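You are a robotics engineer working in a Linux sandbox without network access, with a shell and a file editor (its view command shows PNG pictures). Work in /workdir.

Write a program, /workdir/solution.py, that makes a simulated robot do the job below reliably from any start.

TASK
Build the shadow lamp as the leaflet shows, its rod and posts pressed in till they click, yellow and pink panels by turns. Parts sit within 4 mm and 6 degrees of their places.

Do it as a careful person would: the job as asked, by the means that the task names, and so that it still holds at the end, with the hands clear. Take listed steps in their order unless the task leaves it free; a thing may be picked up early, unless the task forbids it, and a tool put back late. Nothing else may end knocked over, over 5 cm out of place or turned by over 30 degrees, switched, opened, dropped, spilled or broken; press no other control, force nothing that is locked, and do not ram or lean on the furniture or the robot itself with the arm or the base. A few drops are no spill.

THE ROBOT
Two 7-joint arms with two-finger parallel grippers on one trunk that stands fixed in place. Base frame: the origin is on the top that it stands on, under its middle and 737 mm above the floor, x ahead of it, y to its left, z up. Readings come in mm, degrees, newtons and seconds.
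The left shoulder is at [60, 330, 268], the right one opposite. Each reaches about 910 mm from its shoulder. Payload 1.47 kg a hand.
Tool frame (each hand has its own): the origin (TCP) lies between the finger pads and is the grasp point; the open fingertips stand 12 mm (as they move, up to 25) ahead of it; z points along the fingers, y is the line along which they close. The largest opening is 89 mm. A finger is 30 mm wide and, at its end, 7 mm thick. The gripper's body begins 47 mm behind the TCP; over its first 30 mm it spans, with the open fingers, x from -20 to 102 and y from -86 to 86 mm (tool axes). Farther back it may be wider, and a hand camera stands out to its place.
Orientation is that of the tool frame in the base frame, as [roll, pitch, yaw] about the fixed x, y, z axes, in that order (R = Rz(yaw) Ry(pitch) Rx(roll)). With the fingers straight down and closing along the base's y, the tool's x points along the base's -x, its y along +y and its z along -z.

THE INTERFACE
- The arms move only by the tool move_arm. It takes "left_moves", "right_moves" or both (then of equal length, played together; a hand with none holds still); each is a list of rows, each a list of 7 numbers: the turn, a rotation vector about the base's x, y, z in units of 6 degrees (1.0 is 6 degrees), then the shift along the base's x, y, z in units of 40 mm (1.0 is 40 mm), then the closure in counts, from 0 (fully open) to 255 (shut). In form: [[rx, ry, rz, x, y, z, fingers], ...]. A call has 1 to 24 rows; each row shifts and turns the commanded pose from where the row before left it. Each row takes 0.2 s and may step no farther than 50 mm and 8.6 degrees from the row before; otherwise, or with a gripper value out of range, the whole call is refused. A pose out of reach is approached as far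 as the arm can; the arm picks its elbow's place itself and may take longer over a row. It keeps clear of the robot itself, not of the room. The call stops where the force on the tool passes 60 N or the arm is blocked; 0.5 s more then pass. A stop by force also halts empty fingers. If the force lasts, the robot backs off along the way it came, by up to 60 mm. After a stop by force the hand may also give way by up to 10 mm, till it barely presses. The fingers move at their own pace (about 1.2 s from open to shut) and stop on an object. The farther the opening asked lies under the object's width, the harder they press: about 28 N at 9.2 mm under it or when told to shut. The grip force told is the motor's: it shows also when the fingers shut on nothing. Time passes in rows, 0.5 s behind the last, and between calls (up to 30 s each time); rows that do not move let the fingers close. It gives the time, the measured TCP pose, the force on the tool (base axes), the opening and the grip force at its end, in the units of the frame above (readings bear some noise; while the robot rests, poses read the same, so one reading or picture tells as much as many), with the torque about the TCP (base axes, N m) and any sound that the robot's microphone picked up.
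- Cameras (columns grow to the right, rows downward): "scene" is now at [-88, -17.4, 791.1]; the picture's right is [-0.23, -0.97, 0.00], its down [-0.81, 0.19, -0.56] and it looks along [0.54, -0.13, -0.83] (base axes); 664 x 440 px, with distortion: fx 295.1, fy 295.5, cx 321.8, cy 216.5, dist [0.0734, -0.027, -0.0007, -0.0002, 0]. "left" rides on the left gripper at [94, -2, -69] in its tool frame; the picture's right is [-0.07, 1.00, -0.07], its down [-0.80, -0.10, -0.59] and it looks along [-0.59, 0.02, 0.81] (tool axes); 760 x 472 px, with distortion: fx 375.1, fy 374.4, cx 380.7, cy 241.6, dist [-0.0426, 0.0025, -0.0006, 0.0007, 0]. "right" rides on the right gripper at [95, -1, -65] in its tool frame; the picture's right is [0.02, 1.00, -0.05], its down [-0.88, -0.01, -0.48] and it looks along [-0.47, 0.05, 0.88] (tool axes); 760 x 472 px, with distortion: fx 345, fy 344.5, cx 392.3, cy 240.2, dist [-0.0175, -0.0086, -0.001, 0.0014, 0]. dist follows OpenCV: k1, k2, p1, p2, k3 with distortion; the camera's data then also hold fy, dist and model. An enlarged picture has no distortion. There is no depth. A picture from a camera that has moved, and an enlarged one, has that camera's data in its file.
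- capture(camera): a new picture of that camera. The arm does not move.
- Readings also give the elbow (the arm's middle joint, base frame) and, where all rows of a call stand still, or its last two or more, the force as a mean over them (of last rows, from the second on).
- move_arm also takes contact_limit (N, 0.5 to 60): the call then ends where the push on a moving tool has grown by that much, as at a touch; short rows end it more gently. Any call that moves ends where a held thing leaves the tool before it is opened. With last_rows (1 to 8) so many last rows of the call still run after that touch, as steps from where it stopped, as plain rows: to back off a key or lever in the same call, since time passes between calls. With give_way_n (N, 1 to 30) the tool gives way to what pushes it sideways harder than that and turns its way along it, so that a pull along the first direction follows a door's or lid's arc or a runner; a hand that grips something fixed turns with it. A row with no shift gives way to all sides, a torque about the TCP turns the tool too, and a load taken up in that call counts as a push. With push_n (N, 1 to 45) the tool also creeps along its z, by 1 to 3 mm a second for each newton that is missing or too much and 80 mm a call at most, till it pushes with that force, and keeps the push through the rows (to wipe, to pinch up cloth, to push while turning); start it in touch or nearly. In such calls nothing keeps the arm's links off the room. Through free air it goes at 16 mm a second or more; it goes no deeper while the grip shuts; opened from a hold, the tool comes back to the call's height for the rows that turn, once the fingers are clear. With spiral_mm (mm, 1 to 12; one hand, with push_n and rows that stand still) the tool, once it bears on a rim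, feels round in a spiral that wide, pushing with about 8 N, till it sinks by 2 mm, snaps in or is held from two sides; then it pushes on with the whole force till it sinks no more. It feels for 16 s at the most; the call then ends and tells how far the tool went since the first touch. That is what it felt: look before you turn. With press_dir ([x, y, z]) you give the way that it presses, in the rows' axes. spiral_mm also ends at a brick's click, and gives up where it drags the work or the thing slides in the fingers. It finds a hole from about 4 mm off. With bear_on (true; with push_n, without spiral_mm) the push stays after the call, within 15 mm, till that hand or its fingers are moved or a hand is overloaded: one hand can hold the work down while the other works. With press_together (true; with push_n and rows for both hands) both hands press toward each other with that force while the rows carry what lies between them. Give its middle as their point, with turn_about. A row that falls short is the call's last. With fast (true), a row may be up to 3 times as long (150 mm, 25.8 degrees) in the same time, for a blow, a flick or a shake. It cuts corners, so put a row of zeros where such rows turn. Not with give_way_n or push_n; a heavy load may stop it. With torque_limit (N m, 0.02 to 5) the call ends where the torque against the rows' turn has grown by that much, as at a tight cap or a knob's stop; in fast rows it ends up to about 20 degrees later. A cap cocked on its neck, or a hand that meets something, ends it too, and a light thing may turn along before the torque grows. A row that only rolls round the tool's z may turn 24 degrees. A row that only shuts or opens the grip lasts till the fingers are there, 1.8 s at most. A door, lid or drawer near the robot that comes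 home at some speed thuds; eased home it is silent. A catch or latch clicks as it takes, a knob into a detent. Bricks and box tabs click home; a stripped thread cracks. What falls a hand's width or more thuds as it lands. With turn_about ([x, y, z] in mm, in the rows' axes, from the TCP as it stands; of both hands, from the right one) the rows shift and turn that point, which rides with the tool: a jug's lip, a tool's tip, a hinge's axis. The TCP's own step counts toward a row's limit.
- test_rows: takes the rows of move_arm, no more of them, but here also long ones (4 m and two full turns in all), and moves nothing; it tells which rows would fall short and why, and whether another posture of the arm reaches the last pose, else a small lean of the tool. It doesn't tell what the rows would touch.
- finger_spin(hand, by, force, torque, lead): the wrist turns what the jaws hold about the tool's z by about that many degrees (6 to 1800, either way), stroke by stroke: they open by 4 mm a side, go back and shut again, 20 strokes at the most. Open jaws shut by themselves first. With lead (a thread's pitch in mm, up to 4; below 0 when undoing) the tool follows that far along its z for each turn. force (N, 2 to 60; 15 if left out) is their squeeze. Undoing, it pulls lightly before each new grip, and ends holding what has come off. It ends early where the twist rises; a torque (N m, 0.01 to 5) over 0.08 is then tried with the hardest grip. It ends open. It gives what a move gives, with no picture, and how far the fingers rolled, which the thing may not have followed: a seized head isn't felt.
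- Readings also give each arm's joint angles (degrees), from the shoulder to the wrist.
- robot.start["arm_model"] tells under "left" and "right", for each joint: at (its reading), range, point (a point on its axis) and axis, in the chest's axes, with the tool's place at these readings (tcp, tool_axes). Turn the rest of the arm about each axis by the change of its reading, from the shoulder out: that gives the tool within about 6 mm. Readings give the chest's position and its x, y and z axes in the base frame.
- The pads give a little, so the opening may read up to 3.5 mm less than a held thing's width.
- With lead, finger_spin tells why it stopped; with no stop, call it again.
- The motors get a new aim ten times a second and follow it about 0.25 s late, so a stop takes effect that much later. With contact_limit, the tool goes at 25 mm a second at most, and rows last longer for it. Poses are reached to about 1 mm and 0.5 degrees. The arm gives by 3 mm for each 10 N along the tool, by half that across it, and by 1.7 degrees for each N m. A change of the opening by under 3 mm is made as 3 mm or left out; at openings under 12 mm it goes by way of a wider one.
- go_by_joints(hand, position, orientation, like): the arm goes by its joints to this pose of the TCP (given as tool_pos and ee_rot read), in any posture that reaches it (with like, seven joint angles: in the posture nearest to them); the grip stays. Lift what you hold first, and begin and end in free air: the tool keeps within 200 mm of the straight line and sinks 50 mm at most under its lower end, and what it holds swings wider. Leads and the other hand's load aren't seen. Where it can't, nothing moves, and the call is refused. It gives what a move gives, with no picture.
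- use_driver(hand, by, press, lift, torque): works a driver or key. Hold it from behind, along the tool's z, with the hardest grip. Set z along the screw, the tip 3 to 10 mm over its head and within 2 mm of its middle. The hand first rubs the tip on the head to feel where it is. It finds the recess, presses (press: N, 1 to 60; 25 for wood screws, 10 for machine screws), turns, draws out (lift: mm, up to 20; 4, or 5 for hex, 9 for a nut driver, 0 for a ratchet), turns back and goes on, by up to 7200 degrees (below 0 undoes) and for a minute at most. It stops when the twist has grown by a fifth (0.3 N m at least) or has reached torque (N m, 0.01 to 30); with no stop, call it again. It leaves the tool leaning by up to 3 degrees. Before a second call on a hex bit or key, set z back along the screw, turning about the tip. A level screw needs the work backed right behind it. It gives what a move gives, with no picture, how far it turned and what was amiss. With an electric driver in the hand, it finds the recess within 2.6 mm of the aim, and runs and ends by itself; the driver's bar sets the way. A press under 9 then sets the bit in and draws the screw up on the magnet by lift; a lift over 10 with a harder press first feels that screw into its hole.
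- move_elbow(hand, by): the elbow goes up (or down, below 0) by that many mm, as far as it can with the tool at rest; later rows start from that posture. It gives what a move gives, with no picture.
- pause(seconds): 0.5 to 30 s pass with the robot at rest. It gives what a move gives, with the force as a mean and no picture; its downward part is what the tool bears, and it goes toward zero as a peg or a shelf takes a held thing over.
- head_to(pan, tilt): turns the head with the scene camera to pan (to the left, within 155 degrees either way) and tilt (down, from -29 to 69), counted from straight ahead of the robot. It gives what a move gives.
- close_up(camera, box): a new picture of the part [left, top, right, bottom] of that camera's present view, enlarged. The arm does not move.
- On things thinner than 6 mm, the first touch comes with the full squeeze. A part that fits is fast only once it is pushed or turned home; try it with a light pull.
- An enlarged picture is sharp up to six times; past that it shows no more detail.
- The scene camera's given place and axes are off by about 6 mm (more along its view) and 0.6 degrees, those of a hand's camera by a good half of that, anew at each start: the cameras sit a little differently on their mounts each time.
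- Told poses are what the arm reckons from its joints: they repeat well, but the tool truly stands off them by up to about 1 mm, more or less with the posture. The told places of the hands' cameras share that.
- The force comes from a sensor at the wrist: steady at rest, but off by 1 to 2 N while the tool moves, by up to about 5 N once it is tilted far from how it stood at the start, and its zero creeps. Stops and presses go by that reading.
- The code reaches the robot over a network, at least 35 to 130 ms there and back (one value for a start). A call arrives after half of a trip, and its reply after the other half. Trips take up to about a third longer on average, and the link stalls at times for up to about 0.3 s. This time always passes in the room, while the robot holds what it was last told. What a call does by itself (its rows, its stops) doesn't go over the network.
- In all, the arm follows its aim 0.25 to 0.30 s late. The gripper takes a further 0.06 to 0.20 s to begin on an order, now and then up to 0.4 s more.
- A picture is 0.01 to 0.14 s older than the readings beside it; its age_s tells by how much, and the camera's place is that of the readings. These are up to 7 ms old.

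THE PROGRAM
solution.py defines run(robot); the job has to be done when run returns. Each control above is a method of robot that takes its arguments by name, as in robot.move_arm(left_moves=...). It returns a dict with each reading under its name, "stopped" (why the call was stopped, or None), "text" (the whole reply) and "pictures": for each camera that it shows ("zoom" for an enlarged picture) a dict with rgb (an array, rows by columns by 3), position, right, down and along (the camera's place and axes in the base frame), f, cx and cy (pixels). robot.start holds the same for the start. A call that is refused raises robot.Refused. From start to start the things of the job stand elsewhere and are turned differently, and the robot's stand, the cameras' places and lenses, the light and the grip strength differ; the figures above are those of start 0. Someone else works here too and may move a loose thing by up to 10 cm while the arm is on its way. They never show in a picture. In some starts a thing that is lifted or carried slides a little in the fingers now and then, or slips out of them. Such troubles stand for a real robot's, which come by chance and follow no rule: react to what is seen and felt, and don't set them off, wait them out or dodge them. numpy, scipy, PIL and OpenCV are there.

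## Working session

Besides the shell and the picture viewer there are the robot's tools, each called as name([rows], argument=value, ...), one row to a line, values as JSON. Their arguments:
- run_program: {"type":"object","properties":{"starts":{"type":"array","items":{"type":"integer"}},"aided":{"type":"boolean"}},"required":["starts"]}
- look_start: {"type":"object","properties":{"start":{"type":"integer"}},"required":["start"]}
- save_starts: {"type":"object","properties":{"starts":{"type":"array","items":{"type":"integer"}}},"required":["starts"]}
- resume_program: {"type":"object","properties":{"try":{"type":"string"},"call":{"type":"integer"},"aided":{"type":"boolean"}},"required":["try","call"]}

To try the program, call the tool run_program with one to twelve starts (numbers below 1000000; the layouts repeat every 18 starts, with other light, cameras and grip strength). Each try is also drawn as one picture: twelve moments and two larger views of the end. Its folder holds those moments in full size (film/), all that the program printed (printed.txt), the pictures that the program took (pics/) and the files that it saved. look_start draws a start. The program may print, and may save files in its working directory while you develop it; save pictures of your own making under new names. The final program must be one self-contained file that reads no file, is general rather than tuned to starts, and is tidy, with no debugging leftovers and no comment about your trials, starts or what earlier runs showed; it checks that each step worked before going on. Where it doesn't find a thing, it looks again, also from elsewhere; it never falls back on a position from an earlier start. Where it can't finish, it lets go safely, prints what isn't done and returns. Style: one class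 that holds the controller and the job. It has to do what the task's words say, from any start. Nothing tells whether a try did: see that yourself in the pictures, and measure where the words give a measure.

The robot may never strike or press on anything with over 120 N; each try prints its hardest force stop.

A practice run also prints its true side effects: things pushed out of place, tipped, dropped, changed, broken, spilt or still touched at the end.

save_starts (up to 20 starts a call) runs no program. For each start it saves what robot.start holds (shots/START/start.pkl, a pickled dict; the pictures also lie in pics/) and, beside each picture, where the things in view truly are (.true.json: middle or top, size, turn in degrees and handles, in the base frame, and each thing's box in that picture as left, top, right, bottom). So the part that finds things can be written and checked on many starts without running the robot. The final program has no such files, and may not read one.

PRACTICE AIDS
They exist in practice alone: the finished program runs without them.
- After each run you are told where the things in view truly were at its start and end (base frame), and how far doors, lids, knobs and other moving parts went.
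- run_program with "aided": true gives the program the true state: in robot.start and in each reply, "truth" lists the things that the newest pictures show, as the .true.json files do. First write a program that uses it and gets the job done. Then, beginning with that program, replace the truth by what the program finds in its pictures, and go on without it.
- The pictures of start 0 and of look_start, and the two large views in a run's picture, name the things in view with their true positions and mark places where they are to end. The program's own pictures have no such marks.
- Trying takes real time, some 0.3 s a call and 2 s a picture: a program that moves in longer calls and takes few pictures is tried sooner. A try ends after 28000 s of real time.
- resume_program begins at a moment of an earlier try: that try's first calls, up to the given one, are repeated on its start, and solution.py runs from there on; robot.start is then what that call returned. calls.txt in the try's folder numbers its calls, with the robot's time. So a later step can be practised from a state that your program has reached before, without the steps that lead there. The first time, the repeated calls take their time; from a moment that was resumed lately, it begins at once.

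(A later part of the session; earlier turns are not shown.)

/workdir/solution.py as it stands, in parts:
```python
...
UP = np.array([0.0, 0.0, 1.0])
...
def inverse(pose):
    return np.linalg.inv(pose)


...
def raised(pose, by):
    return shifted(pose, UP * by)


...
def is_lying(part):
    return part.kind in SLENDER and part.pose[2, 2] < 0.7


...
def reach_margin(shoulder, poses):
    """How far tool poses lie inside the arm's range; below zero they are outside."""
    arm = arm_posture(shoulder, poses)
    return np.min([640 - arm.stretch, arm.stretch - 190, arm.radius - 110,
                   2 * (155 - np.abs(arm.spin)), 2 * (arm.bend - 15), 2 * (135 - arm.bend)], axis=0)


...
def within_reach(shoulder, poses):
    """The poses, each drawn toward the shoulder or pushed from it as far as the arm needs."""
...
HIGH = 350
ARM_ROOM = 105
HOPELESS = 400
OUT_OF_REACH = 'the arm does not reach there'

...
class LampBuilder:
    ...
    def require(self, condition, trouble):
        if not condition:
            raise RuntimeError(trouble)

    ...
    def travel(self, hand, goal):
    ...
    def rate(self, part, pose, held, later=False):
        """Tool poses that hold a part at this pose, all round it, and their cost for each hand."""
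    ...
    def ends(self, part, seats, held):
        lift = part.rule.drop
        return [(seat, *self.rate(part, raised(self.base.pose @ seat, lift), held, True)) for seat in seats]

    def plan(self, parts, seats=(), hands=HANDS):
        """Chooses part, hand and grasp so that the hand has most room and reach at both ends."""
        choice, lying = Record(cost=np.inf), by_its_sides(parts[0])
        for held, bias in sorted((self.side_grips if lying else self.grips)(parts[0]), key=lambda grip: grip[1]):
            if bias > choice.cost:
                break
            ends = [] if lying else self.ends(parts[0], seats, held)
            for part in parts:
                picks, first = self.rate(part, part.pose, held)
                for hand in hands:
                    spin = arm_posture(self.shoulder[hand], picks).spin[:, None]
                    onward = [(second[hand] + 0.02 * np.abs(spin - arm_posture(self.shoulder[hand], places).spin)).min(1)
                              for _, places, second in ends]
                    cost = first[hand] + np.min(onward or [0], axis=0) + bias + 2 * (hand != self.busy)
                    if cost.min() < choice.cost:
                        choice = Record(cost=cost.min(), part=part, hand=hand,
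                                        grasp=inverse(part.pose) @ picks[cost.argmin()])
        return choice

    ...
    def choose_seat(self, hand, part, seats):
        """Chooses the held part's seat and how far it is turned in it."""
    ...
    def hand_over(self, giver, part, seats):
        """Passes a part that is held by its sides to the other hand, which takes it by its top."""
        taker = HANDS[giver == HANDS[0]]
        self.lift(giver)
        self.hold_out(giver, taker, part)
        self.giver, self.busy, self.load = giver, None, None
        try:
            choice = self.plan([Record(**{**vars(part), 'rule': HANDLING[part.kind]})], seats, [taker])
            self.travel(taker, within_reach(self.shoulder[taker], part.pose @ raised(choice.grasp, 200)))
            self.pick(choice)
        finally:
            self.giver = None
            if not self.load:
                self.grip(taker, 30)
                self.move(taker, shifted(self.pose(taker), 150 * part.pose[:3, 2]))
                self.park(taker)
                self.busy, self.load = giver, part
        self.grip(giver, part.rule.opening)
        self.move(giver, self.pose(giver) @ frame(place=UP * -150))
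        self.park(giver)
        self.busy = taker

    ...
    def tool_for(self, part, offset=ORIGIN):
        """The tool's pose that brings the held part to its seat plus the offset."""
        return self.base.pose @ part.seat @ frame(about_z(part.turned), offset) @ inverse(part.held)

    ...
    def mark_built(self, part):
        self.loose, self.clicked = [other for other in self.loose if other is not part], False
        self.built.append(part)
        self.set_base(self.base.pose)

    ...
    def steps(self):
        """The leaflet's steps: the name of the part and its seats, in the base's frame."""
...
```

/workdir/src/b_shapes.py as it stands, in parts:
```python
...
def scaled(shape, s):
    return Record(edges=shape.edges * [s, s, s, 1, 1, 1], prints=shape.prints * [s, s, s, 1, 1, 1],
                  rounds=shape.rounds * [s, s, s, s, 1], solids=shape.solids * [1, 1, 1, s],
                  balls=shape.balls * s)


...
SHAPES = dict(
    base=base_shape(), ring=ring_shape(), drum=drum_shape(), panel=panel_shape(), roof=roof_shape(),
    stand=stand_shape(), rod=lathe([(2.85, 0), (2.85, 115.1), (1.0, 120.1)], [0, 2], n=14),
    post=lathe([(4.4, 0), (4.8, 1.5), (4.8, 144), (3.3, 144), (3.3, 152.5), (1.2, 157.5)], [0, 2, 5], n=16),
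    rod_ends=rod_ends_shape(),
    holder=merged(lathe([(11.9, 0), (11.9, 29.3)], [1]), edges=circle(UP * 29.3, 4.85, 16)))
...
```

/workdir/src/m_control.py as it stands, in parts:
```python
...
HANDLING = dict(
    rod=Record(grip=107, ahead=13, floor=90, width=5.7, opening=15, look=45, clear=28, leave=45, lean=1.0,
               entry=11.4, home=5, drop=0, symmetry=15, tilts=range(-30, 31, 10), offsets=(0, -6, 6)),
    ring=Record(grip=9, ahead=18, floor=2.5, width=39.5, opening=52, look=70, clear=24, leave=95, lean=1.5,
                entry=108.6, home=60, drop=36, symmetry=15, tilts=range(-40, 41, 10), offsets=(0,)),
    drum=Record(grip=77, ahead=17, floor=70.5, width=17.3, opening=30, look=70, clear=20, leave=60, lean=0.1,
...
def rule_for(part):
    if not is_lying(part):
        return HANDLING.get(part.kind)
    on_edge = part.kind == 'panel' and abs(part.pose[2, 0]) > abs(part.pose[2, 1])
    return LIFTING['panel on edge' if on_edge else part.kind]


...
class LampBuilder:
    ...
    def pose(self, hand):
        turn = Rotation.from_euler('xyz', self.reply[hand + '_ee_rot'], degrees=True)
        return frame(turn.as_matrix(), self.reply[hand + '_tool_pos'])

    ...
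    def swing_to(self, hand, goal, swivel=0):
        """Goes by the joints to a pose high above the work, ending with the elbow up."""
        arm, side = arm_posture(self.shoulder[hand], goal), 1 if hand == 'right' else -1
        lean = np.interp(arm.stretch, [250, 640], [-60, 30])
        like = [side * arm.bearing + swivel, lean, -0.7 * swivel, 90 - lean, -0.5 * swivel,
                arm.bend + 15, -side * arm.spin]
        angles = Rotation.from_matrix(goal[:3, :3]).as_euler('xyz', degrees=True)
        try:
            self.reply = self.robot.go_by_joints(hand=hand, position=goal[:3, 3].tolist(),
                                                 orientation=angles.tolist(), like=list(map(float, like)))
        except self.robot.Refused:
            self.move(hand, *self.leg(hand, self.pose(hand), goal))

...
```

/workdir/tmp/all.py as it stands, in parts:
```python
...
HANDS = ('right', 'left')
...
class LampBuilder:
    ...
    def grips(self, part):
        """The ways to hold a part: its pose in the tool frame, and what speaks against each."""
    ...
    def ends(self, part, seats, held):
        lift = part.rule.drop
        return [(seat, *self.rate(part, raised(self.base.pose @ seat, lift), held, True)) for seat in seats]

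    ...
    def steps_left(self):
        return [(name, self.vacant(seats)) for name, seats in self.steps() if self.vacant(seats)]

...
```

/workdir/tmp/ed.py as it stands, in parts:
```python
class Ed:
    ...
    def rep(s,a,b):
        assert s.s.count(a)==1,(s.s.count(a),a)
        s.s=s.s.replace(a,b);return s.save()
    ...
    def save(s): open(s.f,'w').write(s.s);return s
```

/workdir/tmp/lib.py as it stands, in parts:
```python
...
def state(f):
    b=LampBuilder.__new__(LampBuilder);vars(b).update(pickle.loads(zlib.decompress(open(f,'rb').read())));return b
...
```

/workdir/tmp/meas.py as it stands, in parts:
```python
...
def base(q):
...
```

```bash
cd /workdir && cat src/a_geo.py; ls tmp/*.py; ls dev* 2>/dev/null
```

```text
"""Builds the shadow lamp: rod, light ring, drum, posts, yellow panels, pink panels, roof.

Lengths are in mm and poses are 4 x 4 matrices in the robot's base frame. A part's own frame has
its origin under its middle and z up, as it stands in the lamp.
"""
import itertools
from types import SimpleNamespace as Record

import cv2
import numpy as np
from scipy.spatial import cKDTree
from scipy.spatial.transform import Rotation

HANDS = ('right', 'left')
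ORIGIN = np.zeros(3)
UP = np.array([0.0, 0.0, 1.0])
FINGERS_DOWN = np.diag([1.0, -1.0, -1.0])
FACES = 16
FINGERTIP = 23.6


# ---------------------------------------------------------------- geometry

def rotation(vector):
    return Rotation.from_rotvec(vector, degrees=True).as_matrix()


def turn_vector(matrix):
    return Rotation.from_matrix(matrix).as_rotvec(degrees=True)


def about_z(degrees):
    return rotation(np.multiply.outer(degrees, UP))


def unit(v):
    return v / np.maximum(np.linalg.norm(v, axis=-1, keepdims=True), 1e-12)


def polar(radius, degrees, z=0.0):
    a = np.radians(degrees)
    return np.array([radius * np.cos(a), radius * np.sin(a), z])


def bearing(v):
    return np.degrees(np.arctan2(v[..., 1], v[..., 0]))


def wrap(degrees, period=360.0):
    return (degrees + period / 2) % period - period / 2


def angle_between(a, b):
    return np.degrees(np.arccos(np.clip((unit(a) * unit(b)).sum(-1), -1, 1)))


def swing(a, b):
    """The shortest turn that takes direction a to direction b, as a rotation vector."""
    return unit(np.cross(a, b)) * angle_between(a, b)


def frame(turn=np.eye(3), place=ORIGIN):
    turn, place = np.asarray(turn), np.asarray(place)
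    pose = np.zeros(np.broadcast_shapes(turn.shape[:-2], place.shape[:-1]) + (4, 4))
    pose[..., :3, :3], pose[..., :3, 3], pose[..., 3, 3] = turn, place, 1
    return pose


def inverse(pose):
    return np.linalg.inv(pose)


def apply(pose, points):
    points = np.asarray(points, float)
    if points.ndim == 1:
        return pose[..., :3, :3] @ points + pose[..., :3, 3]
    return points @ np.swapaxes(pose[..., :3, :3], -1, -2) + pose[..., None, :3, 3]


def shifted(pose, by):
    return frame(place=by) @ pose


def raised(pose, by):
    return shifted(pose, UP * by)


def at_least(pose, height):
    return raised(pose, max(0.0, height - pose[2, 3]))


def twist(x):
    """The pose of a turn (degrees, the first three numbers) and a shift (the last three)."""
    x = np.asarray(x, float)
    return frame(rotation(x[..., :3]), x[..., 3:])


def tool_turn(yaw, tilt=0.0):
    """Fingers down with the camera toward yaw, then swung toward the camera's side by tilt."""
    return about_z(yaw) @ rotation(np.multiply.outer(tilt, [0, -1.0, 0])) @ FINGERS_DOWN


def combinations(*values):
    return [v.ravel() for v in np.meshgrid(*[np.asarray(v, float) for v in values], indexing='ij')]


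def segment(a, b, n):
    """Points and tangents along a straight edge."""
    a, b = np.asarray(a, float), np.asarray(b, float)
    t = (np.arange(n)[:, None] + 0.5) / n
    return np.hstack([a + t * (b - a), np.tile(unit(b - a), (n, 1))])


def circle(centre, radius, n, turn=np.eye(3)):
    """Points and tangents along a round edge, level unless it is turned."""
    a = np.arange(n) * 2 * np.pi / n
    c, s, o = np.cos(a), np.sin(a), np.zeros(n)
    return np.hstack([centre + radius * np.c_[c, s, o] @ turn.T, np.c_[-s, c, o] @ turn.T])


def cone(centre, r0, z0, r1, z1, sides=FACES):
    """An upright frustum as half spaces: rows of normal and offset."""
    a = (np.arange(FACES) % sides + 0.5) * 2 * np.pi / sides
    k = np.cos(np.pi / sides)
    out = np.c_[np.cos(a), np.sin(a), np.zeros(FACES)]
    normals = unit(out * (z1 - z0) + UP * k * (r0 - r1))
    offsets = (normals * (centre + out * k * r0 + UP * z0)).sum(1)
    return np.vstack([np.c_[normals, offsets], [0, 0, 1, z1], [0, 0, -1, -z0]])


def block(centre, half, turn=np.eye(3)):
    """A box as half spaces, with as many rows as a frustum has."""
    normals = np.vstack([turn.T, -turn.T])
    return np.c_[normals, normals @ centre + np.tile(half, 2)][np.arange(FACES + 2) % 6]


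def solids_at(pose, solids):
    normals = solids[..., :3] @ pose[:3, :3].T
    return np.dstack([normals, solids[..., 3] + normals @ pose[:3, 3]])


def hidden(points, eye, solids, skin=0.25):
    """Which of the points the solids hide from the eye."""
    rays, covered = np.float32(points - eye).T, np.zeros(len(points), bool)
    for solid in solids:
        room = np.float32(solid[:, 3] - skin - solid[:, :3] @ eye)
        closing = np.float32(solid[:, :3]) @ rays / np.copysign(np.abs(room) + 1e-6, room)[:, None]
        enter, leave = closing[room < 0].min(0, initial=np.inf), closing[room >= 0].max(0, initial=1)
        covered |= enter > leave
    return covered


tmp/all.py
tmp/board.py
tmp/brief.py
tmp/cal.py
tmp/chaos.py
tmp/collect.py
tmp/crop.py
tmp/dev.py
tmp/dev_collect.py
tmp/devlib.py
tmp/ed.py
tmp/geo.py
tmp/handview.py
tmp/hook_tip.py
tmp/lay.py
tmp/lib.py
tmp/meas.py
tmp/meas1.py
tmp/meas2.py
tmp/meas3.py
tmp/meas4.py
tmp/meas5.py
tmp/mont.py
tmp/pics.py
tmp/ratio.py
tmp/sheet.py
tmp/slid.py
tmp/stat.py
tmp/t1.py
tmp/t10.py
tmp/t11.py
tmp/t12.py
tmp/t13.py
tmp/t14.py
tmp/t15.py
tmp/t16.py
tmp/t17.py
tmp/t18.py
tmp/t19.py
tmp/t2.py
tmp/t20.py
tmp/t21.py
tmp/t22.py
tmp/t3.py
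tmp/t30.py
tmp/t31.py
tmp/t32.py
tmp/t33.py
tmp/t34.py
tmp/t35.py
tmp/t36.py
tmp/t37.py
tmp/t38.py
tmp/t4.py
tmp/t5.py
tmp/t6.py
tmp/t7.py
tmp/t8.py
tmp/t9.py
tmp/tilts.py
tmp/tri.py
```

```bash
cd /workdir && cat tmp/dev.py tmp/lib.py tmp/chaos.py; echo ------; cat tmp/t38.py; echo -----; cat tmp/t35.py; ls runs/033_start77 runs/035_start41; cat runs/035_start41/printed.txt
```

```text
# ======================= development hooks (not part of the final program)
import pickle,time,sys,traceback,base64,zlib
np.set_printoptions(suppress=True,precision=1,linewidth=200)
_T0=time.time();_G=Record(n=0,b=None,out=open('log.txt','w'),truth=None,pic=0)
def log(*a): print(f'[{_G.n}]',*a,file=_G.out,flush=True)
class _Proxy:
    def __init__(s,r): s.r=r;s.start=r.start;s.Refused=r.Refused
    def __getattr__(s,k):
        def call(**kw):
            _G.n+=1
            try: o=getattr(s.r,k)(**kw)
            except s.Refused as e: log('REFUSED',k,e);raise
            if (o.get('stopped') and 'as much as was asked' not in o['stopped']) or o.get('heard'): log('  ev',str(o.get('stopped'))[:110],'|',o.get('heard'))
            _watch(o)
            if k in('capture','close_up'): _G.truth=o.get('truth');_G.pic=_G.n
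            return o
        return call
def _things(T): return [] if not T else T['things'] if isinstance(T,dict) else T
def _watch(o):
    b=_G.b;T=_things(o.get('truth'))
    if not T or b is None or not getattr(b,'busy',None) or b.busy+'_tool_pos' not in o: return
    tool=frame(Rotation.from_euler('xyz',o[b.busy+'_ee_rot'],degrees=True).as_matrix(),o[b.busy+'_tool_pos'])
    _G.hist.append((_G.n,o['time_s'],b.busy,tool,o[b.busy+'_grip_width'],b.load and b.load.kind,[(t['name'],t['centre'],t.get('tilt')) for t in T if 'centre' in t]))
    if b.load:
        c=apply(tool@b.load.held,UP*b.load.shape.edges[:,2].max()/2);T=[t for t in T if b.load.kind in t['name']]
        if not T: return
        t=min(T,key=lambda t:np.linalg.norm(c-t['centre']));rel=apply(inverse(tool),t['centre'])
        if np.linalg.norm(c-t['centre'])>45: return
        if _G.rel is not None and np.linalg.norm(rel-_G.rel)>2.5: log('  SLID',b.load.kind,rel-_G.rel,'tilt',t['tilt']);_G.rel=None
        if _G.rel is None: _G.rel=rel
    else: _G.rel=None
_G.rel=None;_G.hist=[]
def _six(T): return np.r_[turn_vector(T[:3,:3]),T[:3,3]]
def _true(shape,pose):
    T=_G.truth
    if not T: return ''
    T=T['things'] if isinstance(T,dict) else T
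    kind=[k for k,s in _G.b.shapes.items() if s is shape]
    T=[t for t in T if kind and kind[0] in t['name']]
    if not T: return ''
    c=apply(pose,UP*(shape.edges[:,2].max()+5.7*(kind[0]=='ring'))/2);t=min(T,key=lambda t:np.linalg.norm(c-t['centre']))
    return f"est-true {c-t['centre']} tilt {angle_between(pose[:3,2],UP):.1f}/{t['tilt']}"
_fit=fit
def fit(shape,pose,views,leeway,reaches,others=(),**kw):
    r=_fit(shape,pose,views,leeway,reaches,others,**kw);f=sys._getframe(1)
    while f.f_code.co_name in('<genexpr>','best'): f=f.f_back
    who=f.f_code.co_name
    if who not in('attempt','calibrate','candidates','fit_in_hand','refit','find_workplace'): _note(who,r,shape,pose,views,leeway,reaches,others,kw)
    return r
_refit=refit
def refit(shape,pose,views,leeway,others,anchor=None):
    r=_refit(shape,pose,views,leeway,others,anchor);f=sys._getframe(1)
    while f.f_code.co_name in('<genexpr>','best','fit_lamp'): f=f.f_back
    if f.f_code.co_name=='inspect': _G.insp.append(r.support)
    if f.f_code.co_name not in('sits','inspect','hold_out'): _note(f.f_code.co_name,r,shape,pose,views,leeway,None,others,{})
    return r
_fih=fit_in_hand
def fit_in_hand(part,tool,views,others):
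    shape,held=part.shape,part.held;r=_fih(part,tool,views,others);_note('hand',r,shape,tool@held,views,None,None,others,dict(anchor=tool@frame(place=UP*12)));return r
def _note(who,r,shape,pose,views,leeway,reaches,others,kw):
    if 1:
        A=kw.get('anchor');kind=[k for k,s in _G.b.shapes.items() if s is shape]
        d=_six(inverse(A)@r.pose@inverse(pose)@A) if A is not None else np.r_[turn_vector(r.pose[:3,:3]@pose[:3,:3].T),(r.pose-pose)[:3,3]]
        log('  fit',who,*kind,f'sup {r.support:.2f} n {r.count} strain {r.strain:.1f} d',d,_true(shape,r.pose))
        for v in views:
            P=apply(r.pose,outline(shape,apply(inverse(r.pose),v.pose[:3,3]))[:,:3]);P=P[in_sight(v,P,others)]
            _G.marks.setdefault(getattr(v,'n',0),[]).append(np.float32(project(v,P)))
        _G.fits.append(dict(n=_G.n,who=who,kind=kind,size=_G.b.size,pose=pose,views=[getattr(v,'n',0) for v in views],leeway=leeway,reaches=reaches,others=[(o.kind,o.pose) for o in others],kw=kw,out=r.pose,truth=_G.truth))
_G.marks={};_G.fits=[];_G.views={}
class Dev(LampBuilder):
    def look(s,hand,*a,**k):
        v=super().look(hand,*a,**k);v.n=_G.n;v.truth=_things(_G.truth);_G.views[v.n]=Record(**{**vars(v),'image':None,'blurred':{},'tool':s.pose(s.busy or 'left')});return v
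    def calibrate(s,hand,target):
        b,v=super().calibrate(hand,target);c=s.correction[hand];s.info[hand]=(b,c);log('cal',hand,b.pose[:3,3],round(b.size,4),round(b.support,2),_six(c).round(2).tolist());return b,v
    def correct_camera(s,n,by,V):
        super().correct_camera(n,by,V)
        if n=='scene': log('cal scene',_six(by))
    def find_parts(s,views):
        V=[Record(**{**vars(v),'blurred':{}}) for v in views]
        pickle.dump(dict(V=V,info=s.info,base=s.base.pose,board=s.board,size=s.size,built=[(p.kind,p.seat) for p in s.built],leaflet=s.leaflet),open('log.pkl' if not len(s.leaflet) else f'survey{_G.n}.pkl','wb'))
        super().find_parts(views);log('found',' '.join(f'{p.name[:3]}{p.support*100:.0f}@{p.pose[0,3]:.0f},{p.pose[1,3]:.0f}'+('L' if p.pose[2,2]<.9 else '') for p in s.loose),'holders',len(s.holders))
    def dump(s):
        st={k:v for k,v in vars(s).items() if k not in('robot','reply')};st['camera']={h:Record(**{**vars(c),'blurred':{},'image':c.image*0}) for h,c in s.camera.items()}
        open(f'state{_G.n}.pkl','wb').write(zlib.compress(pickle.dumps(st)))
    def build_one(s,*a):
        s.dump()
        try: return super().build_one(*a)
        except ValueError: log('FAIL',traceback.format_exc()[-900:]);raise
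    def give_up(s,e): log(traceback.format_exc()[-700:]);super().give_up(e)
    def get_bearings(s):
        if '_STATE' not in globals(): return super().get_bearings()
        if '_HOOK' in globals(): exec(_HOOK,globals(),dict(s=s))
        elif _REC:
            if s.width(s.busy)<1: s.closure[s.busy]=255
            s.recover()
    def recover(s): 
        s.dump();log('RECOVER')
        try: return super().recover()
        except ValueError: log('FAIL',traceback.format_exc()[-900:]);raise
    def pick(s,c):
        h,p=c.hand,c.part;a=p.pose@c.grasp;sh=s.shoulder[h]
        log('PLAN',p.name,'SIDE'*by_its_sides(p),p.pose[:3,3],h,f'tilt {90-angle_between(a[:3,0],UP):.0f} spin {arm_posture(sh,a).spin:.0f} gap {hand_gap(a[None],p.rule.opening,s.obstacles(p))[0]:.1f} reach {reach_margin(sh,a):.0f} cost {c.cost:.0f} t={s.reply["time_s"]:.0f} real={time.time()-_T0:.0f}')
        super().pick(c)
    def set_down(s,h,p,a): super().set_down(h,p,a);log('SETDOWN',p.name,p.pose[:3,3])
    def sits(s,p,V):
        r=super().sits(p,V);log('  sits',p.name,r,_six(inverse(s.base.pose@p.seat)@p.pose));return r
    def inspect(s,p):
        a=p.support;n=len(s.loose);_G.insp=[];super().inspect(p);log('INSPECT',p.name,f'{a:.2f}',np.round(_G.insp,2).tolist(),len(s.loose)>n,middle_of(p),_true(p.shape,p.pose))
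    def choose_seat(s,h,p,seats):
        super().choose_seat(h,p,seats);a=s.tool_for(p,UP*HANDLING[p.kind].drop);sh=s.shoulder[h]
        log(f'  seat spin {arm_posture(sh,a).spin:.0f} gap {hand_gap(a[None],HANDLING[p.kind].opening,s.obstacles(p))[0]:.1f} reach {reach_margin(sh,a):.0f}')
    def require(s,c,t,*a):
        if not c: log('FAIL',t)
        super().require(c,t,*a)
    def travel(s,hand,goal,*a,**k):
        try: return super().travel(hand,goal,*a,**k)
        finally:
            if s.loose or s.built: log('  at',goal[:3,3],'err',_six(inverse(goal)@s.pose(hand)),'J',np.round(s.reply[hand+'_joint angles']).astype(int),'w',s.width(hand))
    def send(s,hand,steps,**k):
        ok=super().send(hand,steps,**k);f=sys._getframe(1)
        if f.f_code.co_name=='move': f=f.f_back
        who=f.f_code.co_name;p=s.load
        if who in('lower','set_down','press_on_tip') and (who!='press_on_tip' or 'push_n' in k) or (who=='press' and len(steps)==1 and (s.clicked or s.force(hand)[2]>30)) or (not ok):
            rel=(inverse(s.base.pose@p.seat)@s.pose(hand)@p.held)[:3,3] if p and getattr(p,'seat',None) is not None else s.pose(hand)[:3,3]
            log('   ',who,rel,'F',s.force(hand),'w',s.width(hand),'' if ok else 'STOP')
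        return ok
def run(robot):
    r=_Proxy(robot)
    try:
        if '_STATE' in globals():
            b=_G.b=Dev.__new__(Dev);vars(b).update(pickle.loads(zlib.decompress(base64.b85decode(_STATE))));b.robot=r;b.reply=r.start;_G.n=_CALL
            for k,x in dict(giver=None,feet=[],surveys=1).items(): vars(b).setdefault(k,x)
            b.shapes={k:scaled(x,b.size) for k,x in SHAPES.items()}
            for p in b.loose+b.built+b.holders+[b.base]+[b.load]*bool(b.load): p.shape=b.shapes[p.kind];p.rule=rule_for(p)
            b.run()
        else:
            b=_G.b=Dev(r);b.info={};b.run()
    except Exception:
        log(traceback.format_exc());print(traceback.format_exc()[-100:])
    pickle.dump(dict(marks=_G.marks,fits=_G.fits,views=_G.views,hist=_G.hist),open('marks.pkl','wb'))
    print('built',len(b.built),'fails',open('log.txt').read().count('FAIL'),'real',round(time.time()-_T0))
import glob,json,pickle,time,sys,os
os.environ['OPENBLAS_NUM_THREADS']='1'
_s=''.join(open(f).read() for f in sorted(glob.glob('/workdir/src/[a-y]_*.py')));open('/workdir/tmp/all.py','w').write(_s);exec(compile(_s,'/workdir/tmp/all.py','exec'))
np.set_printoptions(suppress=True,precision=2,linewidth=170)
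def draw(view,items,k=1,others=()):
    im=cv2.resize(view.image[...,::-1].copy(),None,fx=2,fy=2)
    for shape,pose,*c in items:
        P=apply(pose,outline(shape,apply(inverse(pose),view.pose[:3,3]))[:,:3]);P=P[in_sight(view,P,others)]
        for x in project(view,P): cv2.circle(im,(int((x[0]*2+.5)*16),int((x[1]*2+.5)*16)),20,c[0] if c else (255,255,0),-1,cv2.LINE_AA,4)
    return cv2.resize(im,(int(760*k),int(472*k)),interpolation=cv2.INTER_AREA)
def sheet(ims,cols=2,out='tmp/a.png'):
    ims=list(ims)
    while len(ims)%cols: ims.append(ims[0]*0)
    cv2.imwrite(out,np.vstack([np.hstack(ims[i:i+cols]) for i in range(0,len(ims),cols)]))
def truth(start): return json.load(open(f'shots/{start%18}/pics/000_scene.true.json'))['things']
def data(st):
    return pickle.load(open(sorted(glob.glob(f'runs/*_start{st}/log.pkl'))[-1],'rb'))
def offline(st):
    L=data(st);b=LampBuilder(Record(start=pickle.load(open(f'shots/{st%18}/start.pkl','rb'))))
    b.size=L['size'];b.board=L['board'];b.shapes={k:scaled(s,b.size) for k,s in SHAPES.items()};b.base=Record(kind='base',shape=b.shapes['base'],pose=L['base'])
    return b,L['V']
def scene(f):
    L=pickle.load(open(f,'rb'));st=int(f.split('_start')[1].split('/')[0]);b=LampBuilder(Record(start=pickle.load(open(f'shots/{st%18}/start.pkl','rb'))))
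    b.size=L['size'];b.board=L['board'];b.shapes={k:scaled(s,b.size) for k,s in SHAPES.items()};b.base=Record(kind='base',shape=b.shapes['base'],pose=L['base'])
    b.built=[Record(kind=k,name=k,rule=HANDLING[k],seat=s,shape=b.shapes[k],pose=L['base']@s) for k,s in L.get('built',[])]
    T={}
    for v in L['V']:
        v.slack=.5
        for t in getattr(v,'truth',[]): T[(t['name'],tuple(t['centre']))]=t
    return b,L['V'],list(T.values())
import zlib
def state(f):
    b=LampBuilder.__new__(LampBuilder);vars(b).update(pickle.loads(zlib.decompress(open(f,'rb').read())));return b
def loadviews(run):
    sys.path.insert(0,'/workdir/tmp');from pics import picmap
    PM=picmap(run);M=pickle.load(open(run+'/marks.pkl','rb'))
    def get(n):
        v=M['views'][n]
        return Record(**{**vars(v),'image':cv2.imread(PM[n])[...,::-1].copy(),'blurred':{}})
    return M,get

# ---- practice only: let parts fall on purpose to exercise the recovery
_Base=Dev
class Dev(_Base):
    def __init__(s,r):
        super().__init__(r);R=_G.R=np.random.default_rng(int(abs(sum(r.start['pictures']['left']['position']))*1000))
        _G.drops={n for n,p in [(0,_P[0]),(1,_P[1]),(2,_P[2]),(3+R.integers(6),_P[3]),(9+R.integers(6),_P[4]),(15,_P[5])] if R.random()<p};log('CHAOS',sorted(map(int,_G.drops)));_G.k=None
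    def insert(s,h,p):
        if len(s.built) in _G.drops: _G.drops.discard(len(s.built));_G.k=int(_G.R.integers(1,7))
        return super().insert(h,p)
    def travel(s,h,goal):
        if _G.k is None or not s.load: return super().travel(h,goal)
        k,_G.k=_G.k,None;path=[s.pose(h)]
        for g in s.route(h,goal): path+=list(sweep(s.shoulder[h],path[-1],g,46))
        rows=s.rows(h,steps_along(path))[:k+3]
        for r in rows[k:]: r[6]=int((89.6-s.width(h)-8)/.351)
        s.reply=s.robot.move_arm(**{h+'_moves':rows});s.send(h,np.zeros((4,6)));log('DROPPED',s.load.name,k,s.pose(h)[:3,3])
        s.require(False,'dropped on purpose')
------
exec(open('tmp/lib.py').read())
C=pickle.load(open('tmp/rodends.pkl','rb'))
wrong={'032/52/151','035/47/196'}
def ends_shape(span,rim,cone_at):
    z=np.r_[np.arange(0.25,span,0.5),120.1-np.arange(0.25,span,0.5)]
    prof=([0,1,cone_at,120.1],[1.9,2.85,2.85,1.0]);r=np.interp(z,*prof)
    return merged(rounds=np.c_[0*z,0*z,z,r,(np.interp(z+.1,*prof)-r)/.1],edges=circle(ORIGIN,1.9,rim) if rim else (),solids=lathe(list(zip(*prof[::-1])),[]).solids)
for span,rim,cone_at in [(6,0,115.1),(6,10,115.1),(6,0,114.1),(4,0,114.1)][int(sys.argv[1])::2]:
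  R=[]
  for c in C:
    sh=scaled(ends_shape(span,rim,cone_at),c['size']);L=120.1*c['size'];P=c['pose'];F=P@twist([180,0,0,0,0,L]);mid=apply(P,UP*L/2);out=[]
    for pose in (P,F):
        fits=[fit(sh,pose@frame(place=UP*z),c['V'],[1,1,.1,1,1,2],[1,.7,.5,.3,.2],c['others'],anchor=frame(pose[:3,:3],mid)) for z in (-4,-2,0,2,4)]
        out.append(max(likeness(sh,f.pose,c['V'],c['others']) for f in fits))
    R.append((out[0]-out[1])*(-1 if c['tag'] in wrong else 1))
  up=np.array([abs(c['pose'][2,2])>.7 for c in C]);R=np.array(R)
  print(span,rim,cone_at,'lying',R[~up].round(2),'standing',R[up].round(2))
-----
exec(open('tmp/lib.py').read())
np.set_printoptions(precision=1)
for f in sys.argv[1:]:
    b,V,T=scene(f);T=pickle.load(open(f.replace('survey','lying')+'x','rb'));c=np.array(T[0]['centre']);print(f,T[0]['name'],c,T[0]['tilt'])
    _fg=globals().setdefault('_fg0',fallen_guesses)
    def fallen_guesses(kind,shape,lines,views):
        d=np.linalg.norm(np.cross(lines[:,0]-c,unit(lines[:,1]-lines[:,0])),axis=1);m=(d<10)&(np.linalg.norm(lines.mean(1)-c,axis=1)<70)
        print(' lines',len(lines),'near',np.nonzero(m)[0]);G=_fg(kind,shape,lines,views)
        D=np.array([np.linalg.norm(apply(g,UP*shape.edges[:,2].max()/2)-c) for g in G]);print(' guesses',len(G),[(i,round(D[i])) for i in np.nonzero(D<45)[0]])
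        for i in np.nonzero(D<45)[0][:4]:
            part=Record(kind=kind,shape=shape,pose=G[i]);r=fit(shape,G[i],nearest_views(views,middle_of(part),9),[5,5,6,4,4,4],[4,3,2,1.2,.6],b.others(part),anchor=frame(G[i][:3,:3],middle_of(part)));part.pose=r.pose
            print('  ',i,middle_of(part)-c,round(r.support,2),round(own_support(part,views,b.others(part)),2),b.is_free(part))
        return G
    b.inspect=lambda p:None;b.close_views=lambda p:V;b.find_parts(V)
runs/033_start77:
calls.txt
film
film.png
pics
printed.txt
solution.py

runs/035_start41:
calls.txt
film
film.png
log.pkl
log.txt
marks.pkl
pics
printed.txt
solution.py
state120.pkl
state139.pkl
state187.pkl
state217.pkl
state231.pkl
state273.pkl
state305.pkl
state352.pkl
state402.pkl
state457.pkl
state508.pkl
state561.pkl
state612.pkl
state641.pkl
state672.pkl
state705.pkl
state722.pkl
state74.pkl
state783.pkl
state818.pkl
state850.pkl
state905.pkl
state936.pkl
survey187.pkl
survey273.pkl
survey770.pkl
survey953.pkl
Trouble with part 2 of 16: dropped on purpose.
Trouble with part 3 of 16: dropped on purpose.
Trouble with part 13 of 16: dropped on purpose.
The lamp is built.
built 16 fails 3 real 1856
```

```bash
cd /workdir && python3 -c "
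from PIL import Image
def sheet(d,names,out):
    ims=[Image.open(f'{d}/pics/{n}.png').convert('RGB').resize((640,398)) for n in names]
    W=Image.new('RGB',(1280,398*((len(ims)+1)//2)))
    for i,m in enumerate(ims): W.paste(m,((i%2)*640,(i//2)*398))
    W.save(out)
sheet('runs/037_start95',['516_left','534_zoom','555_left','564_left','616_zoom','650_zoom','661_left','745_left'],'tmp/s95b.png')
"; awk '$1>=425 && $1<=600' runs/037_start95/calls.txt | sed 's/ s / /;s/move_arm/m/;s/go_by_joints/J/' | tr '\n' ';'; ls -d runs/*_start{5,23,41,59,77}
```

```text
425 547.8 capture;426 547.9 close_up;427 548.1 close_up;428 548.5 close_up;429 549.8 test_rows;430 550.8 m;431 552.1 m;432 553.2 m;433 555.3 m;434 556.1 m;435 557.0 m;436 557.8 m;437 559.3 m;438 560.8 m;439 561.9 m;440 562.0 close_up;441 562.1 close_up;442 563.9 m;443 565.0 m;444 566.0 m;445 567.1 m;446 568.1 m;447 569.2 m;448 570.2 m;449 571.1 m;450 572.0 m;451 573.0 m;452 573.8 m;453 574.7 m;454 575.5 m;455 577.0 m;456 577.9 m;457 580.0 m;458 583.9 m;459 584.0 close_up;460 584.2 test_rows;461 585.5 m;462 586.5 m;463 587.6 m;464 589.6 m;465 590.7 m;466 592.4 m;467 593.6 m;468 599.2 m;469 600.9 m;470 601.0 capture;471 601.1 close_up;472 601.4 close_up;473 601.7 close_up;474 602.9 test_rows;475 604.0 m;476 605.2 m;477 606.3 m;478 607.3 m;479 608.4 m;480 610.2 m;481 611.5 m;482 612.6 m;483 613.8 m;484 614.0 close_up;485 614.1 close_up;486 616.0 m;487 619.7 m;488 619.9 close_up;489 620.1 test_rows;490 621.3 m;491 622.4 m;492 624.4 m;493 625.5 m;494 626.5 m;495 627.6 m;496 629.3 m;497 630.5 m;498 632.2 m;499 633.4 m;500 634.9 m;501 635.9 m;502 638.2 J;503 639.5 m;504 639.6 capture;505 640.5 m;506 643.5 J;507 644.8 m;508 644.9 capture;509 645.8 m;510 650.8 J;511 652.1 m;512 652.2 capture;513 653.1 m;514 657.0 J;515 658.3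 m;516 658.4 capture;517 660.7 m;518 660.8 capture;519 661.7 m;520 664.7 J;521 665.9 m;522 666.0 capture;523 667.0 m;524 672.0 J;525 673.3 m;526 673.4 capture;527 674.3 m;528 678.1 J;529 679.4 m;530 679.6 capture;531 680.5 m;532 682.6 J;533 687.1 m;534 687.2 capture;535 688.1 m;536 691.0 J;537 692.3 m;538 692.4 capture;539 693.3 m;540 698.4 J;541 699.7 m;542 699.8 capture;543 700.7 m;544 702.8 J;545 704.0 m;546 704.2 capture;547 728.1 m;548 730.2 J;549 733.1 m;550 733.2 capture;551 733.4 close_up;552 734.2 m;553 737.0 J;554 738.3 m;555 738.5 capture;556 738.6 close_up;557 739.5 m;558 744.6 J;559 745.9 m;560 746.0 capture;561 746.2 close_up;562 748.9 m;563 749.8 m;564 755.1 J;565 757.8 m;566 757.9 close_up;567 758.1 test_rows;568 759.1 m;569 760.2 m;570 762.3 m;571 763.4 m;572 764.5 m;573 765.6 m;574 766.6 m;575 768.3 m;576 769.5 m;577 774.9 m;578 775.0 capture;579 775.1 close_up;580 775.3 close_up;581 775.6 close_up;582 776.9 test_rows;583 778.0 m;584 779.2 m;585 780.3 m;586 781.3 m;587 782.4 m;588 783.5 m;589 784.5 m;590 786.4 m;591 787.8 m;592 788.9 m;593 790.1 m;594 790.3 close_up;595 790.5 close_up;596 792.1 m;597 795.2 m;598 800.1 m;599 800.2 close_up;600 800.4 test_rows;runs/011_start23
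runs/017_start5
runs/018_start5
runs/019_start5
runs/029_start41
runs/031_start59
runs/033_start77
runs/035_start41
```

View /workdir/tmp/s95b.png

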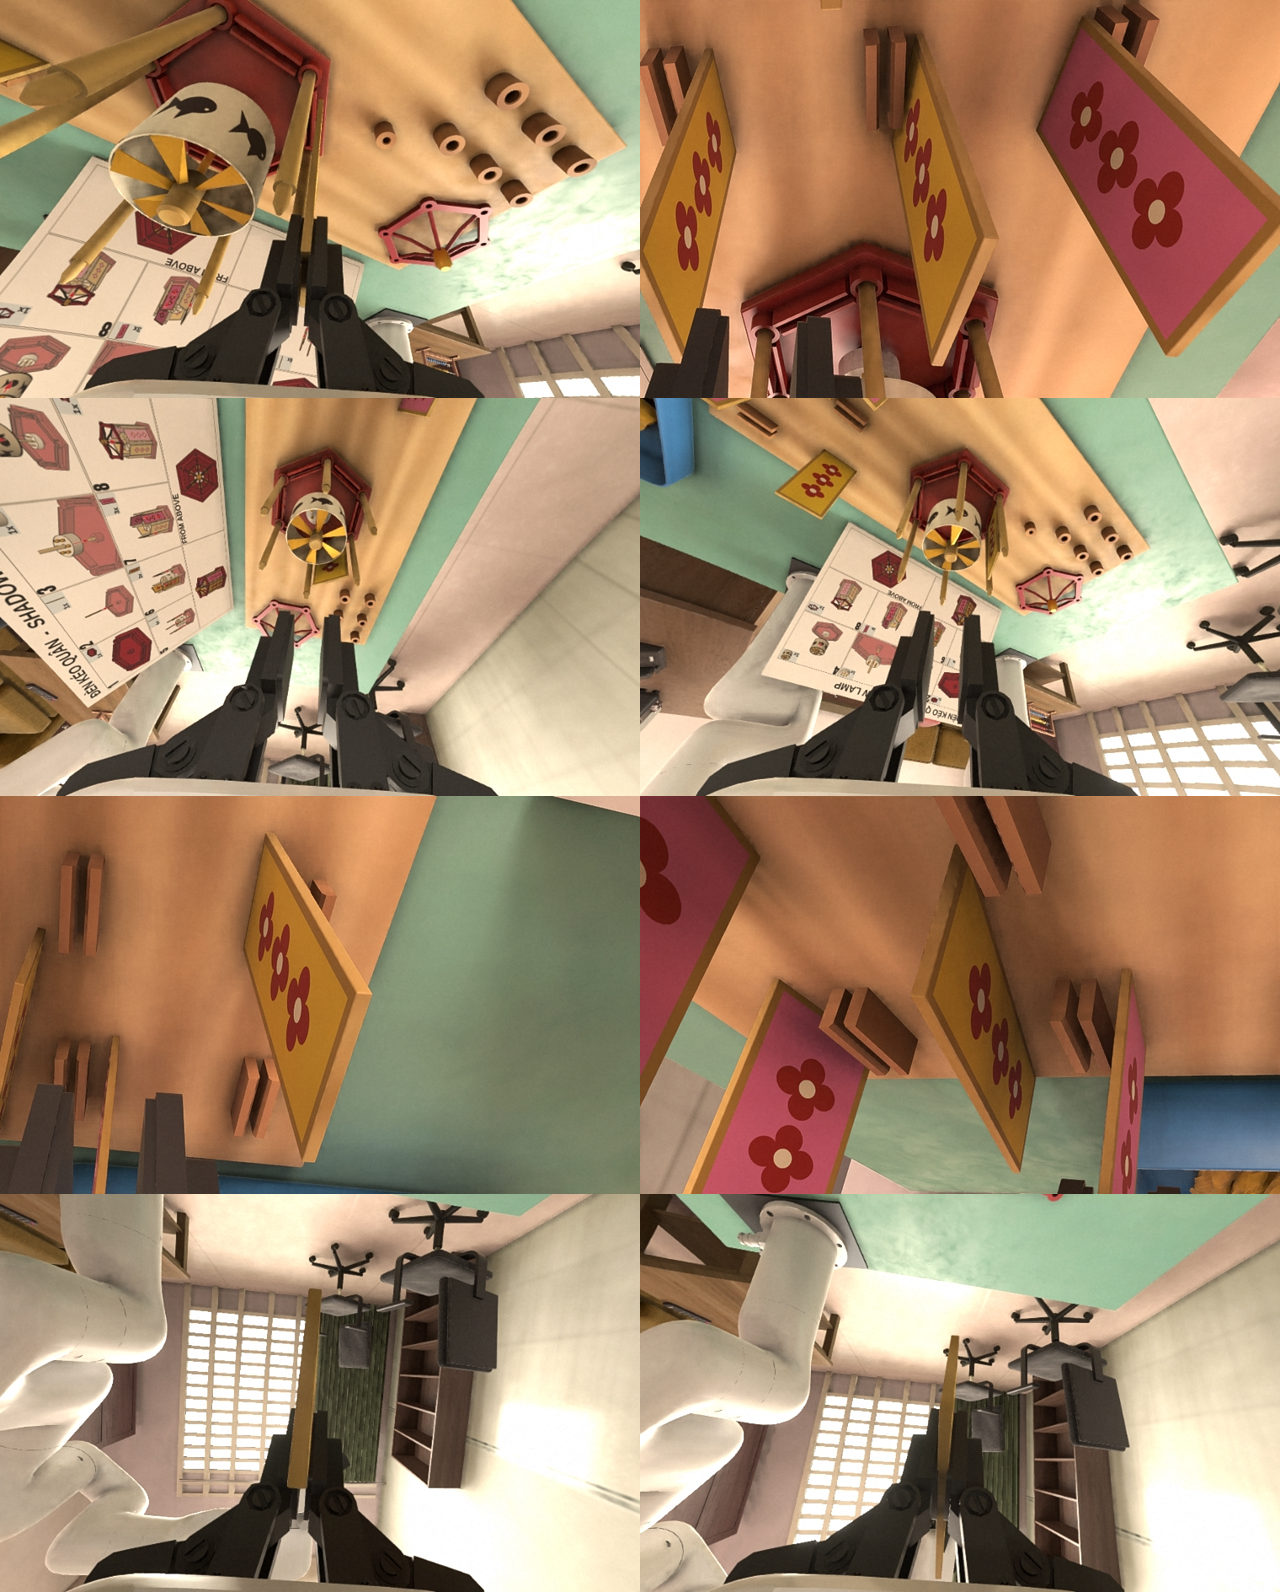

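```bash
cd /workdir && cat > tmp/t39.py <<'E'
exec(open('tmp/lib.py').read())
np.set_printoptions(precision=0)
for lay in map(int,sys.argv[1:]):
    fs=[f for f in glob.glob('runs/0[23]*_start*/state*.pkl') if int(f.split('_start')[1].split('/')[0])%18==lay]
    fs.sort(key=lambda f:(f.split('/')[1],-int(f.split('state')[1][:-4])),reverse=True)
    got={}
    for f in fs:
        try: b=state(f)
        except Exception as e: continue
        n=len(b.built)
        if n in(0,3,9,12) and n not in got and not b.load: got[n]=b
        if len(got)==4: break
    out=[]
    for n,b in sorted(got.items()):
        for k,x in dict(giver=None,feet=[],surveys=1).items(): vars(b).setdefault(k,x)
        b.shapes={k:scaled(x,b.size) for k,x in SHAPES.items()};b.failures=[]
        for p in b.loose+b.built+b.holders+[b.base]: p.shape=b.shapes[p.kind];p.rule=rule_for(p)
        name,seats=b.steps_left()[0];kind=name.split()[-1]
        part=Record(kind=kind,name=name,shape=b.shapes[kind],rule=HANDLING[kind],pose=np.eye(4))
        C={h:np.full(len(seats),1e9) for h in HANDS}
        for held,bias in b.grips(part):
            for i,(s,t,c) in enumerate(b.ends(part,seats,held)):
                for h in HANDS: C[h][i]=min(C[h][i],c[h].min()+bias)
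        out.append(f'{name[:4]} R{C["right"]} L{C["left"]}')
    print(lay,b.base.pose[:2,3],*out,flush=True)
E
nproc; (python tmp/t39.py 0 1 2 3 4 5 > tmp/o0.txt & python tmp/t39.py 6 7 8 9 10 11 > tmp/o1.txt & python tmp/t39.py 12 13 14 15 16 17 > tmp/o2.txt; wait); cat tmp/o0.txt tmp/o1.txt tmp/o2.txt | sed 's/\.//g;s/  */ /g'
```

```text
2
0 [494 -55] rod R[0] L[0] post R[1 1 1 2 2 1] L[2 1 2 2 1 3] yell R[34 33 32] L[32 34 33] pink R[33 34 33] L[33 32 34]
1 [412 28] rod R[0] L[0] post R[1 2 1 3 1 2] L[1 2 2 1 1 1] yell R[33 33 32] L[32 32 34] pink R[32 33 33] L[34 33 32]
2 [ 510 -123] rod R[0] L[0] post R[1 1 2 2 1 1] L[1 2 2 4 5 5] yell R[31 33 32] L[32 31 43] pink R[32 31 32] L[33 35 33]
3 [ 512 -151] rod R[0] L[2] post R[1 1 2 2 1 1] L[3 2 2 5 5 5] yell R[32 34 33] L[ 32 34 367] pink R[33 32 33] L[33 37 34]
4 [472 187] rod R[2] L[0] post R[5 5 3 2 2 3] L[1 1 3 2 2 1] yell R[1014 34 35] L[34 35 35] pink R[37 35 38] L[34 34 35]
5 [473 162] rod R[1] L[0] post R[5 5 3 2 2 3] L[1 1 2 2 1 1] yell R[655 32 32] L[31 32 32] pink R[34 33 34] L[32 31 32]
6 [427 75] rod R[0] L[0] post R[1 2 1 2 1 1] L[1 2 2 1 1 1] yell R[33 33 32] L[31 32 33] pink R[32 33 32] L[33 32 32]
7 [409 71] rod R[0] L[0] post R[1 1 1 1 2 1] L[1 1 1 2 1 1] yell R[30 29 30] L[29 30 29] pink R[30 30 28] L[29 30 30]
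8 [414 72] rod R[0] L[0] post R[1 1 1 2 1 1] L[1 2 2 1 1 1] yell R[29 29 28] L[28 29 30] pink R[28 29 29] L[29 29 29]
9 [396 31] rod R[0] L[0] post R[1 1 1 2 1 1] L[1 2 2 1 1 1] yell R[29 29 28] L[28 28 29] pink R[28 29 29] L[29 29 28]
10 [423 32] rod R[0] L[0]
11 [488 165] rod R[2] L[0] post R[7 7 5 4 4 5] L[1 1 2 2 1 1] yell R[995 32 32] L[31 32 32] pink R[34 33 34] L[32 31 32]
12 [407 96] rod R[0] L[0] post R[1 2 2 3 2 2] L[1 2 2 1 1 1] yell R[35 35 34] L[34 35 36] pink R[34 35 35] L[36 35 35]
13 [ 507 -139] rod R[0] L[1] post R[1 1 1 2 2 1] L[5 2 2 2 4 5] yell R[34 35 34] L[34 34 49] pink R[34 34 35] L[35 38 35]
14 [389 28] rod R[0] L[0] post R[1 1 1 1 2 1] L[1 1 2 2 1 1] yell R[28 28 28] L[28 29 28] pink R[28 29 27] L[28 28 29]
15 [380 30] rod R[0] L[0] post R[1 2 1 3 1 1] L[1 2 2 1 1 1] yell R[33 33 32] L[32 32 33] pink R[32 33 32] L[33 32 32]
16 [418 58] rod R[0] L[0] post R[1 2 1 3 1 2] L[1 2 2 1 1 1] yell R[32 32 31] L[31 32 33] pink R[31 32 32] L[33 32 32]
17 [ 543 -124] rod R[0] L[2] post R[1 1 2 2 1 1] L[3 2 2 4 6 5] yell R[30 31 30] L[ 30 31 685] pink R[30 30 31] L[31 35 32]
```

```bash
cd /workdir && cat tmp/ed.py && cp solution.py bak/solution_036.py && python - <<'E'
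exec(open('tmp/ed.py').read())
e=Ed('p')
e.rep('''        lift = part.rule.drop
        return [(seat, *self.rate(part, raised(self.base.pose @ seat, lift), held, True)) for seat in seats]
''','''        """Rates the seats; those far from an arm go first, as a part that is passed on has no choice of hand."""
        poses = [raised(self.base.pose @ seat, part.rule.drop) for seat in seats]
        spans = [max(EASY_REACH, *[np.linalg.norm((pose[:3, 3] - shoulder)[:2]) for shoulder in self.shoulder.values()])
                 for pose in poses]
        for seat, pose, span in zip(seats, poses, spans):
            tools, costs = self.rate(part, pose, held, True)
            yield seat, tools, {hand: costs[hand] + 0.25 * (max(spans) - span) for hand in HANDS}
''')
e.rep("ends = [] if lying else self.ends(parts[0], seats, held)","ends = [] if lying else list(self.ends(parts[0], seats, held))")
e.rep('''            self.travel(taker, within_reach(self.shoulder[taker], part.pose @ raised(choice.grasp, 200)))
''','''            self.require(choice.cost < HOPELESS, 'the other hand cannot take it to its place')
            self.travel(taker, within_reach(self.shoulder[taker], part.pose @ raised(choice.grasp, 200)))
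''')
Ed('m').rep("ARM_ROOM = 105\n","ARM_ROOM = 105\nEASY_REACH = 660\n")
E
diff <(cat bak/src_036/[a-y]_*.py) <(cat src/[a-y]_*.py)
cat > tmp/t40.py <<'E'
exec(open('tmp/lib.py').read())
np.set_printoptions(precision=0)
for lay in map(int,sys.argv[1:]):
    fs=[f for f in glob.glob('runs/0[23]*_start*/state*.pkl') if int(f.split('_start')[1].split('/')[0])%18==lay]
    fs.sort(key=lambda f:(f.split('/')[1],-int(f.split('state')[1][:-4])),reverse=True)
    b=next(b for b in map(state,fs) if not b.built and not b.load and len(b.loose)>=15)
    for k,x in dict(giver=None,feet=[],surveys=1).items(): vars(b).setdefault(k,x)
    b.shapes={k:scaled(x,b.size) for k,x in SHAPES.items()};b.failures=[]
    for p in b.loose+b.built+b.holders+[b.base]: p.shape=b.shapes[p.kind];p.rule=rule_for(p)
    out=[]
    while b.steps_left():
        name,seats=b.steps_left()[0];all_=dict(b.steps())[name]
        parts=[p for p in b.loose if p.name==name and not is_lying(p)]
        if not parts: break
        c=b.plan(parts,seats);p=c.part;p.held=inverse(c.grasp);tool=p.pose@c.grasp;b.pose=lambda h:tool;b.loose=[q for q in b.loose if q is not p];b.busy=c.hand
        b.choose_seat(c.hand,p,seats);a=b.tool_for(p,UP*p.rule.drop)
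        if p.kind in('post','panel'): out.append(f"{name[:2]}{[i for i,s in enumerate(all_) if np.allclose(s,p.seat)][0]}{c.hand[0].upper()}{c.cost:.0f}/{reach_margin(b.shoulder[c.hand],a):.0f}")
        b.mark_built(p)
    print(lay,*out,flush=True)
E
(python tmp/t40.py 2 3 4 5 > tmp/o0.txt & python tmp/t40.py 0 11 13 17 > tmp/o1.txt; wait); cat tmp/o0.txt tmp/o1.txt
```

```text
class Ed:
    def __init__(s,f): s.f=f if '/' in f else __import__('glob').glob(f'/workdir/src/{f}_*.py')[0];s.s=open(s.f).read()
    def rep(s,a,b):
        assert s.s.count(a)==1,(s.s.count(a),a)
        s.s=s.s.replace(a,b);return s.save()
    def span(s,a,z,b):
        assert s.s.count(a)==1,(s.s.count(a),a)
        i=s.s.index(a);j=s.s.index(z,i+1) if z else len(s.s);s.s=s.s[:i]+b+s.s[j:];return s.save()
    def save(s): open(s.f,'w').write(s.s);return s
940a941
> EASY_REACH = 660
1396,1397c1397,1403
<         lift = part.rule.drop
<         return [(seat, *self.rate(part, raised(self.base.pose @ seat, lift), held, True)) for seat in seats]
---
>         """Rates the seats; those far from an arm go first, as a part that is passed on has no choice of hand."""
>         poses = [raised(self.base.pose @ seat, part.rule.drop) for seat in seats]
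>         spans = [max(EASY_REACH, *[np.linalg.norm((pose[:3, 3] - shoulder)[:2]) for shoulder in self.shoulder.values()])
>                  for pose in poses]
>         for seat, pose, span in zip(seats, poses, spans):
>             tools, costs = self.rate(part, pose, held, True)
>             yield seat, tools, {hand: costs[hand] + 0.25 * (max(spans) - span) for hand in HANDS}
1405c1411
<             ends = [] if lying else self.ends(parts[0], seats, held)
---
>             ends = [] if lying else list(self.ends(parts[0], seats, held))
1526a1533
>             self.require(choice.cost < HOPELESS, 'the other hand cannot take it to its place')
2 po4R1/116 po5R1/116 po0L7/80 po2L3/109 po1L10/117 po3L4/83 ye2R37/109 ye0R35/92 ye1R41/110 pi1R34/107 pi0R36/86 pi2R42/112
3 po4R6/116 po5R4/116 po3R4/116 po2L4/89 po0L4/96 po1L8/101 ye2R38/116 ye0R36/92 ye1R43/107 pi1R34/107 pi2R41/109 pi0R45/79
4 po0L4/97 po1L5/97 po5L4/117 po4L3/117 po3L5/117 po2L4/117 ye0L37/117 ye2L37/117 ye1L38/117 pi2L38/104 pi0L37/117 pi1L37/117
5 po0L2/117 po1L6/77 po3R6/116 po4R3/116 po2R13/56 po5R4/95 ye0L36/105 ye2L34/109 ye1L35/117 pi2L35/117 pi0L34/107 pi1L34/113
0 po0R2/116 po1L4/117 po4L2/92 po3L3/117 po2L6/117 po5L3/94 ye2R37/107 ye1R37/99 ye0R41/107 pi0R36/86 pi2R42/91 pi1L42/77
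11 po0L3/97 po1L4/117 po5L5/77 po4L4/117 po3L2/117 po2R5/94 ye0L36/105 ye2L34/109 ye1L35/120 pi2L34/117 pi0L34/107 pi1L34/113
13 po5R4/116 po0R1/116 po4R5/109 po3L5/100 po1L8/70 po2L4/116 ye2R39/97 ye0R41/117 ye1R42/86 pi2R38/109 pi0R37/85 pi1R44/108
17 po4R1/116 po5R1/104 po3R3/116 po2L4/91 po1L6/108 po0L3/95 ye2R36/102 ye0R39/86 ye1R46/90 pi1R34/89 pi2R39/109 pi0R43/79
```

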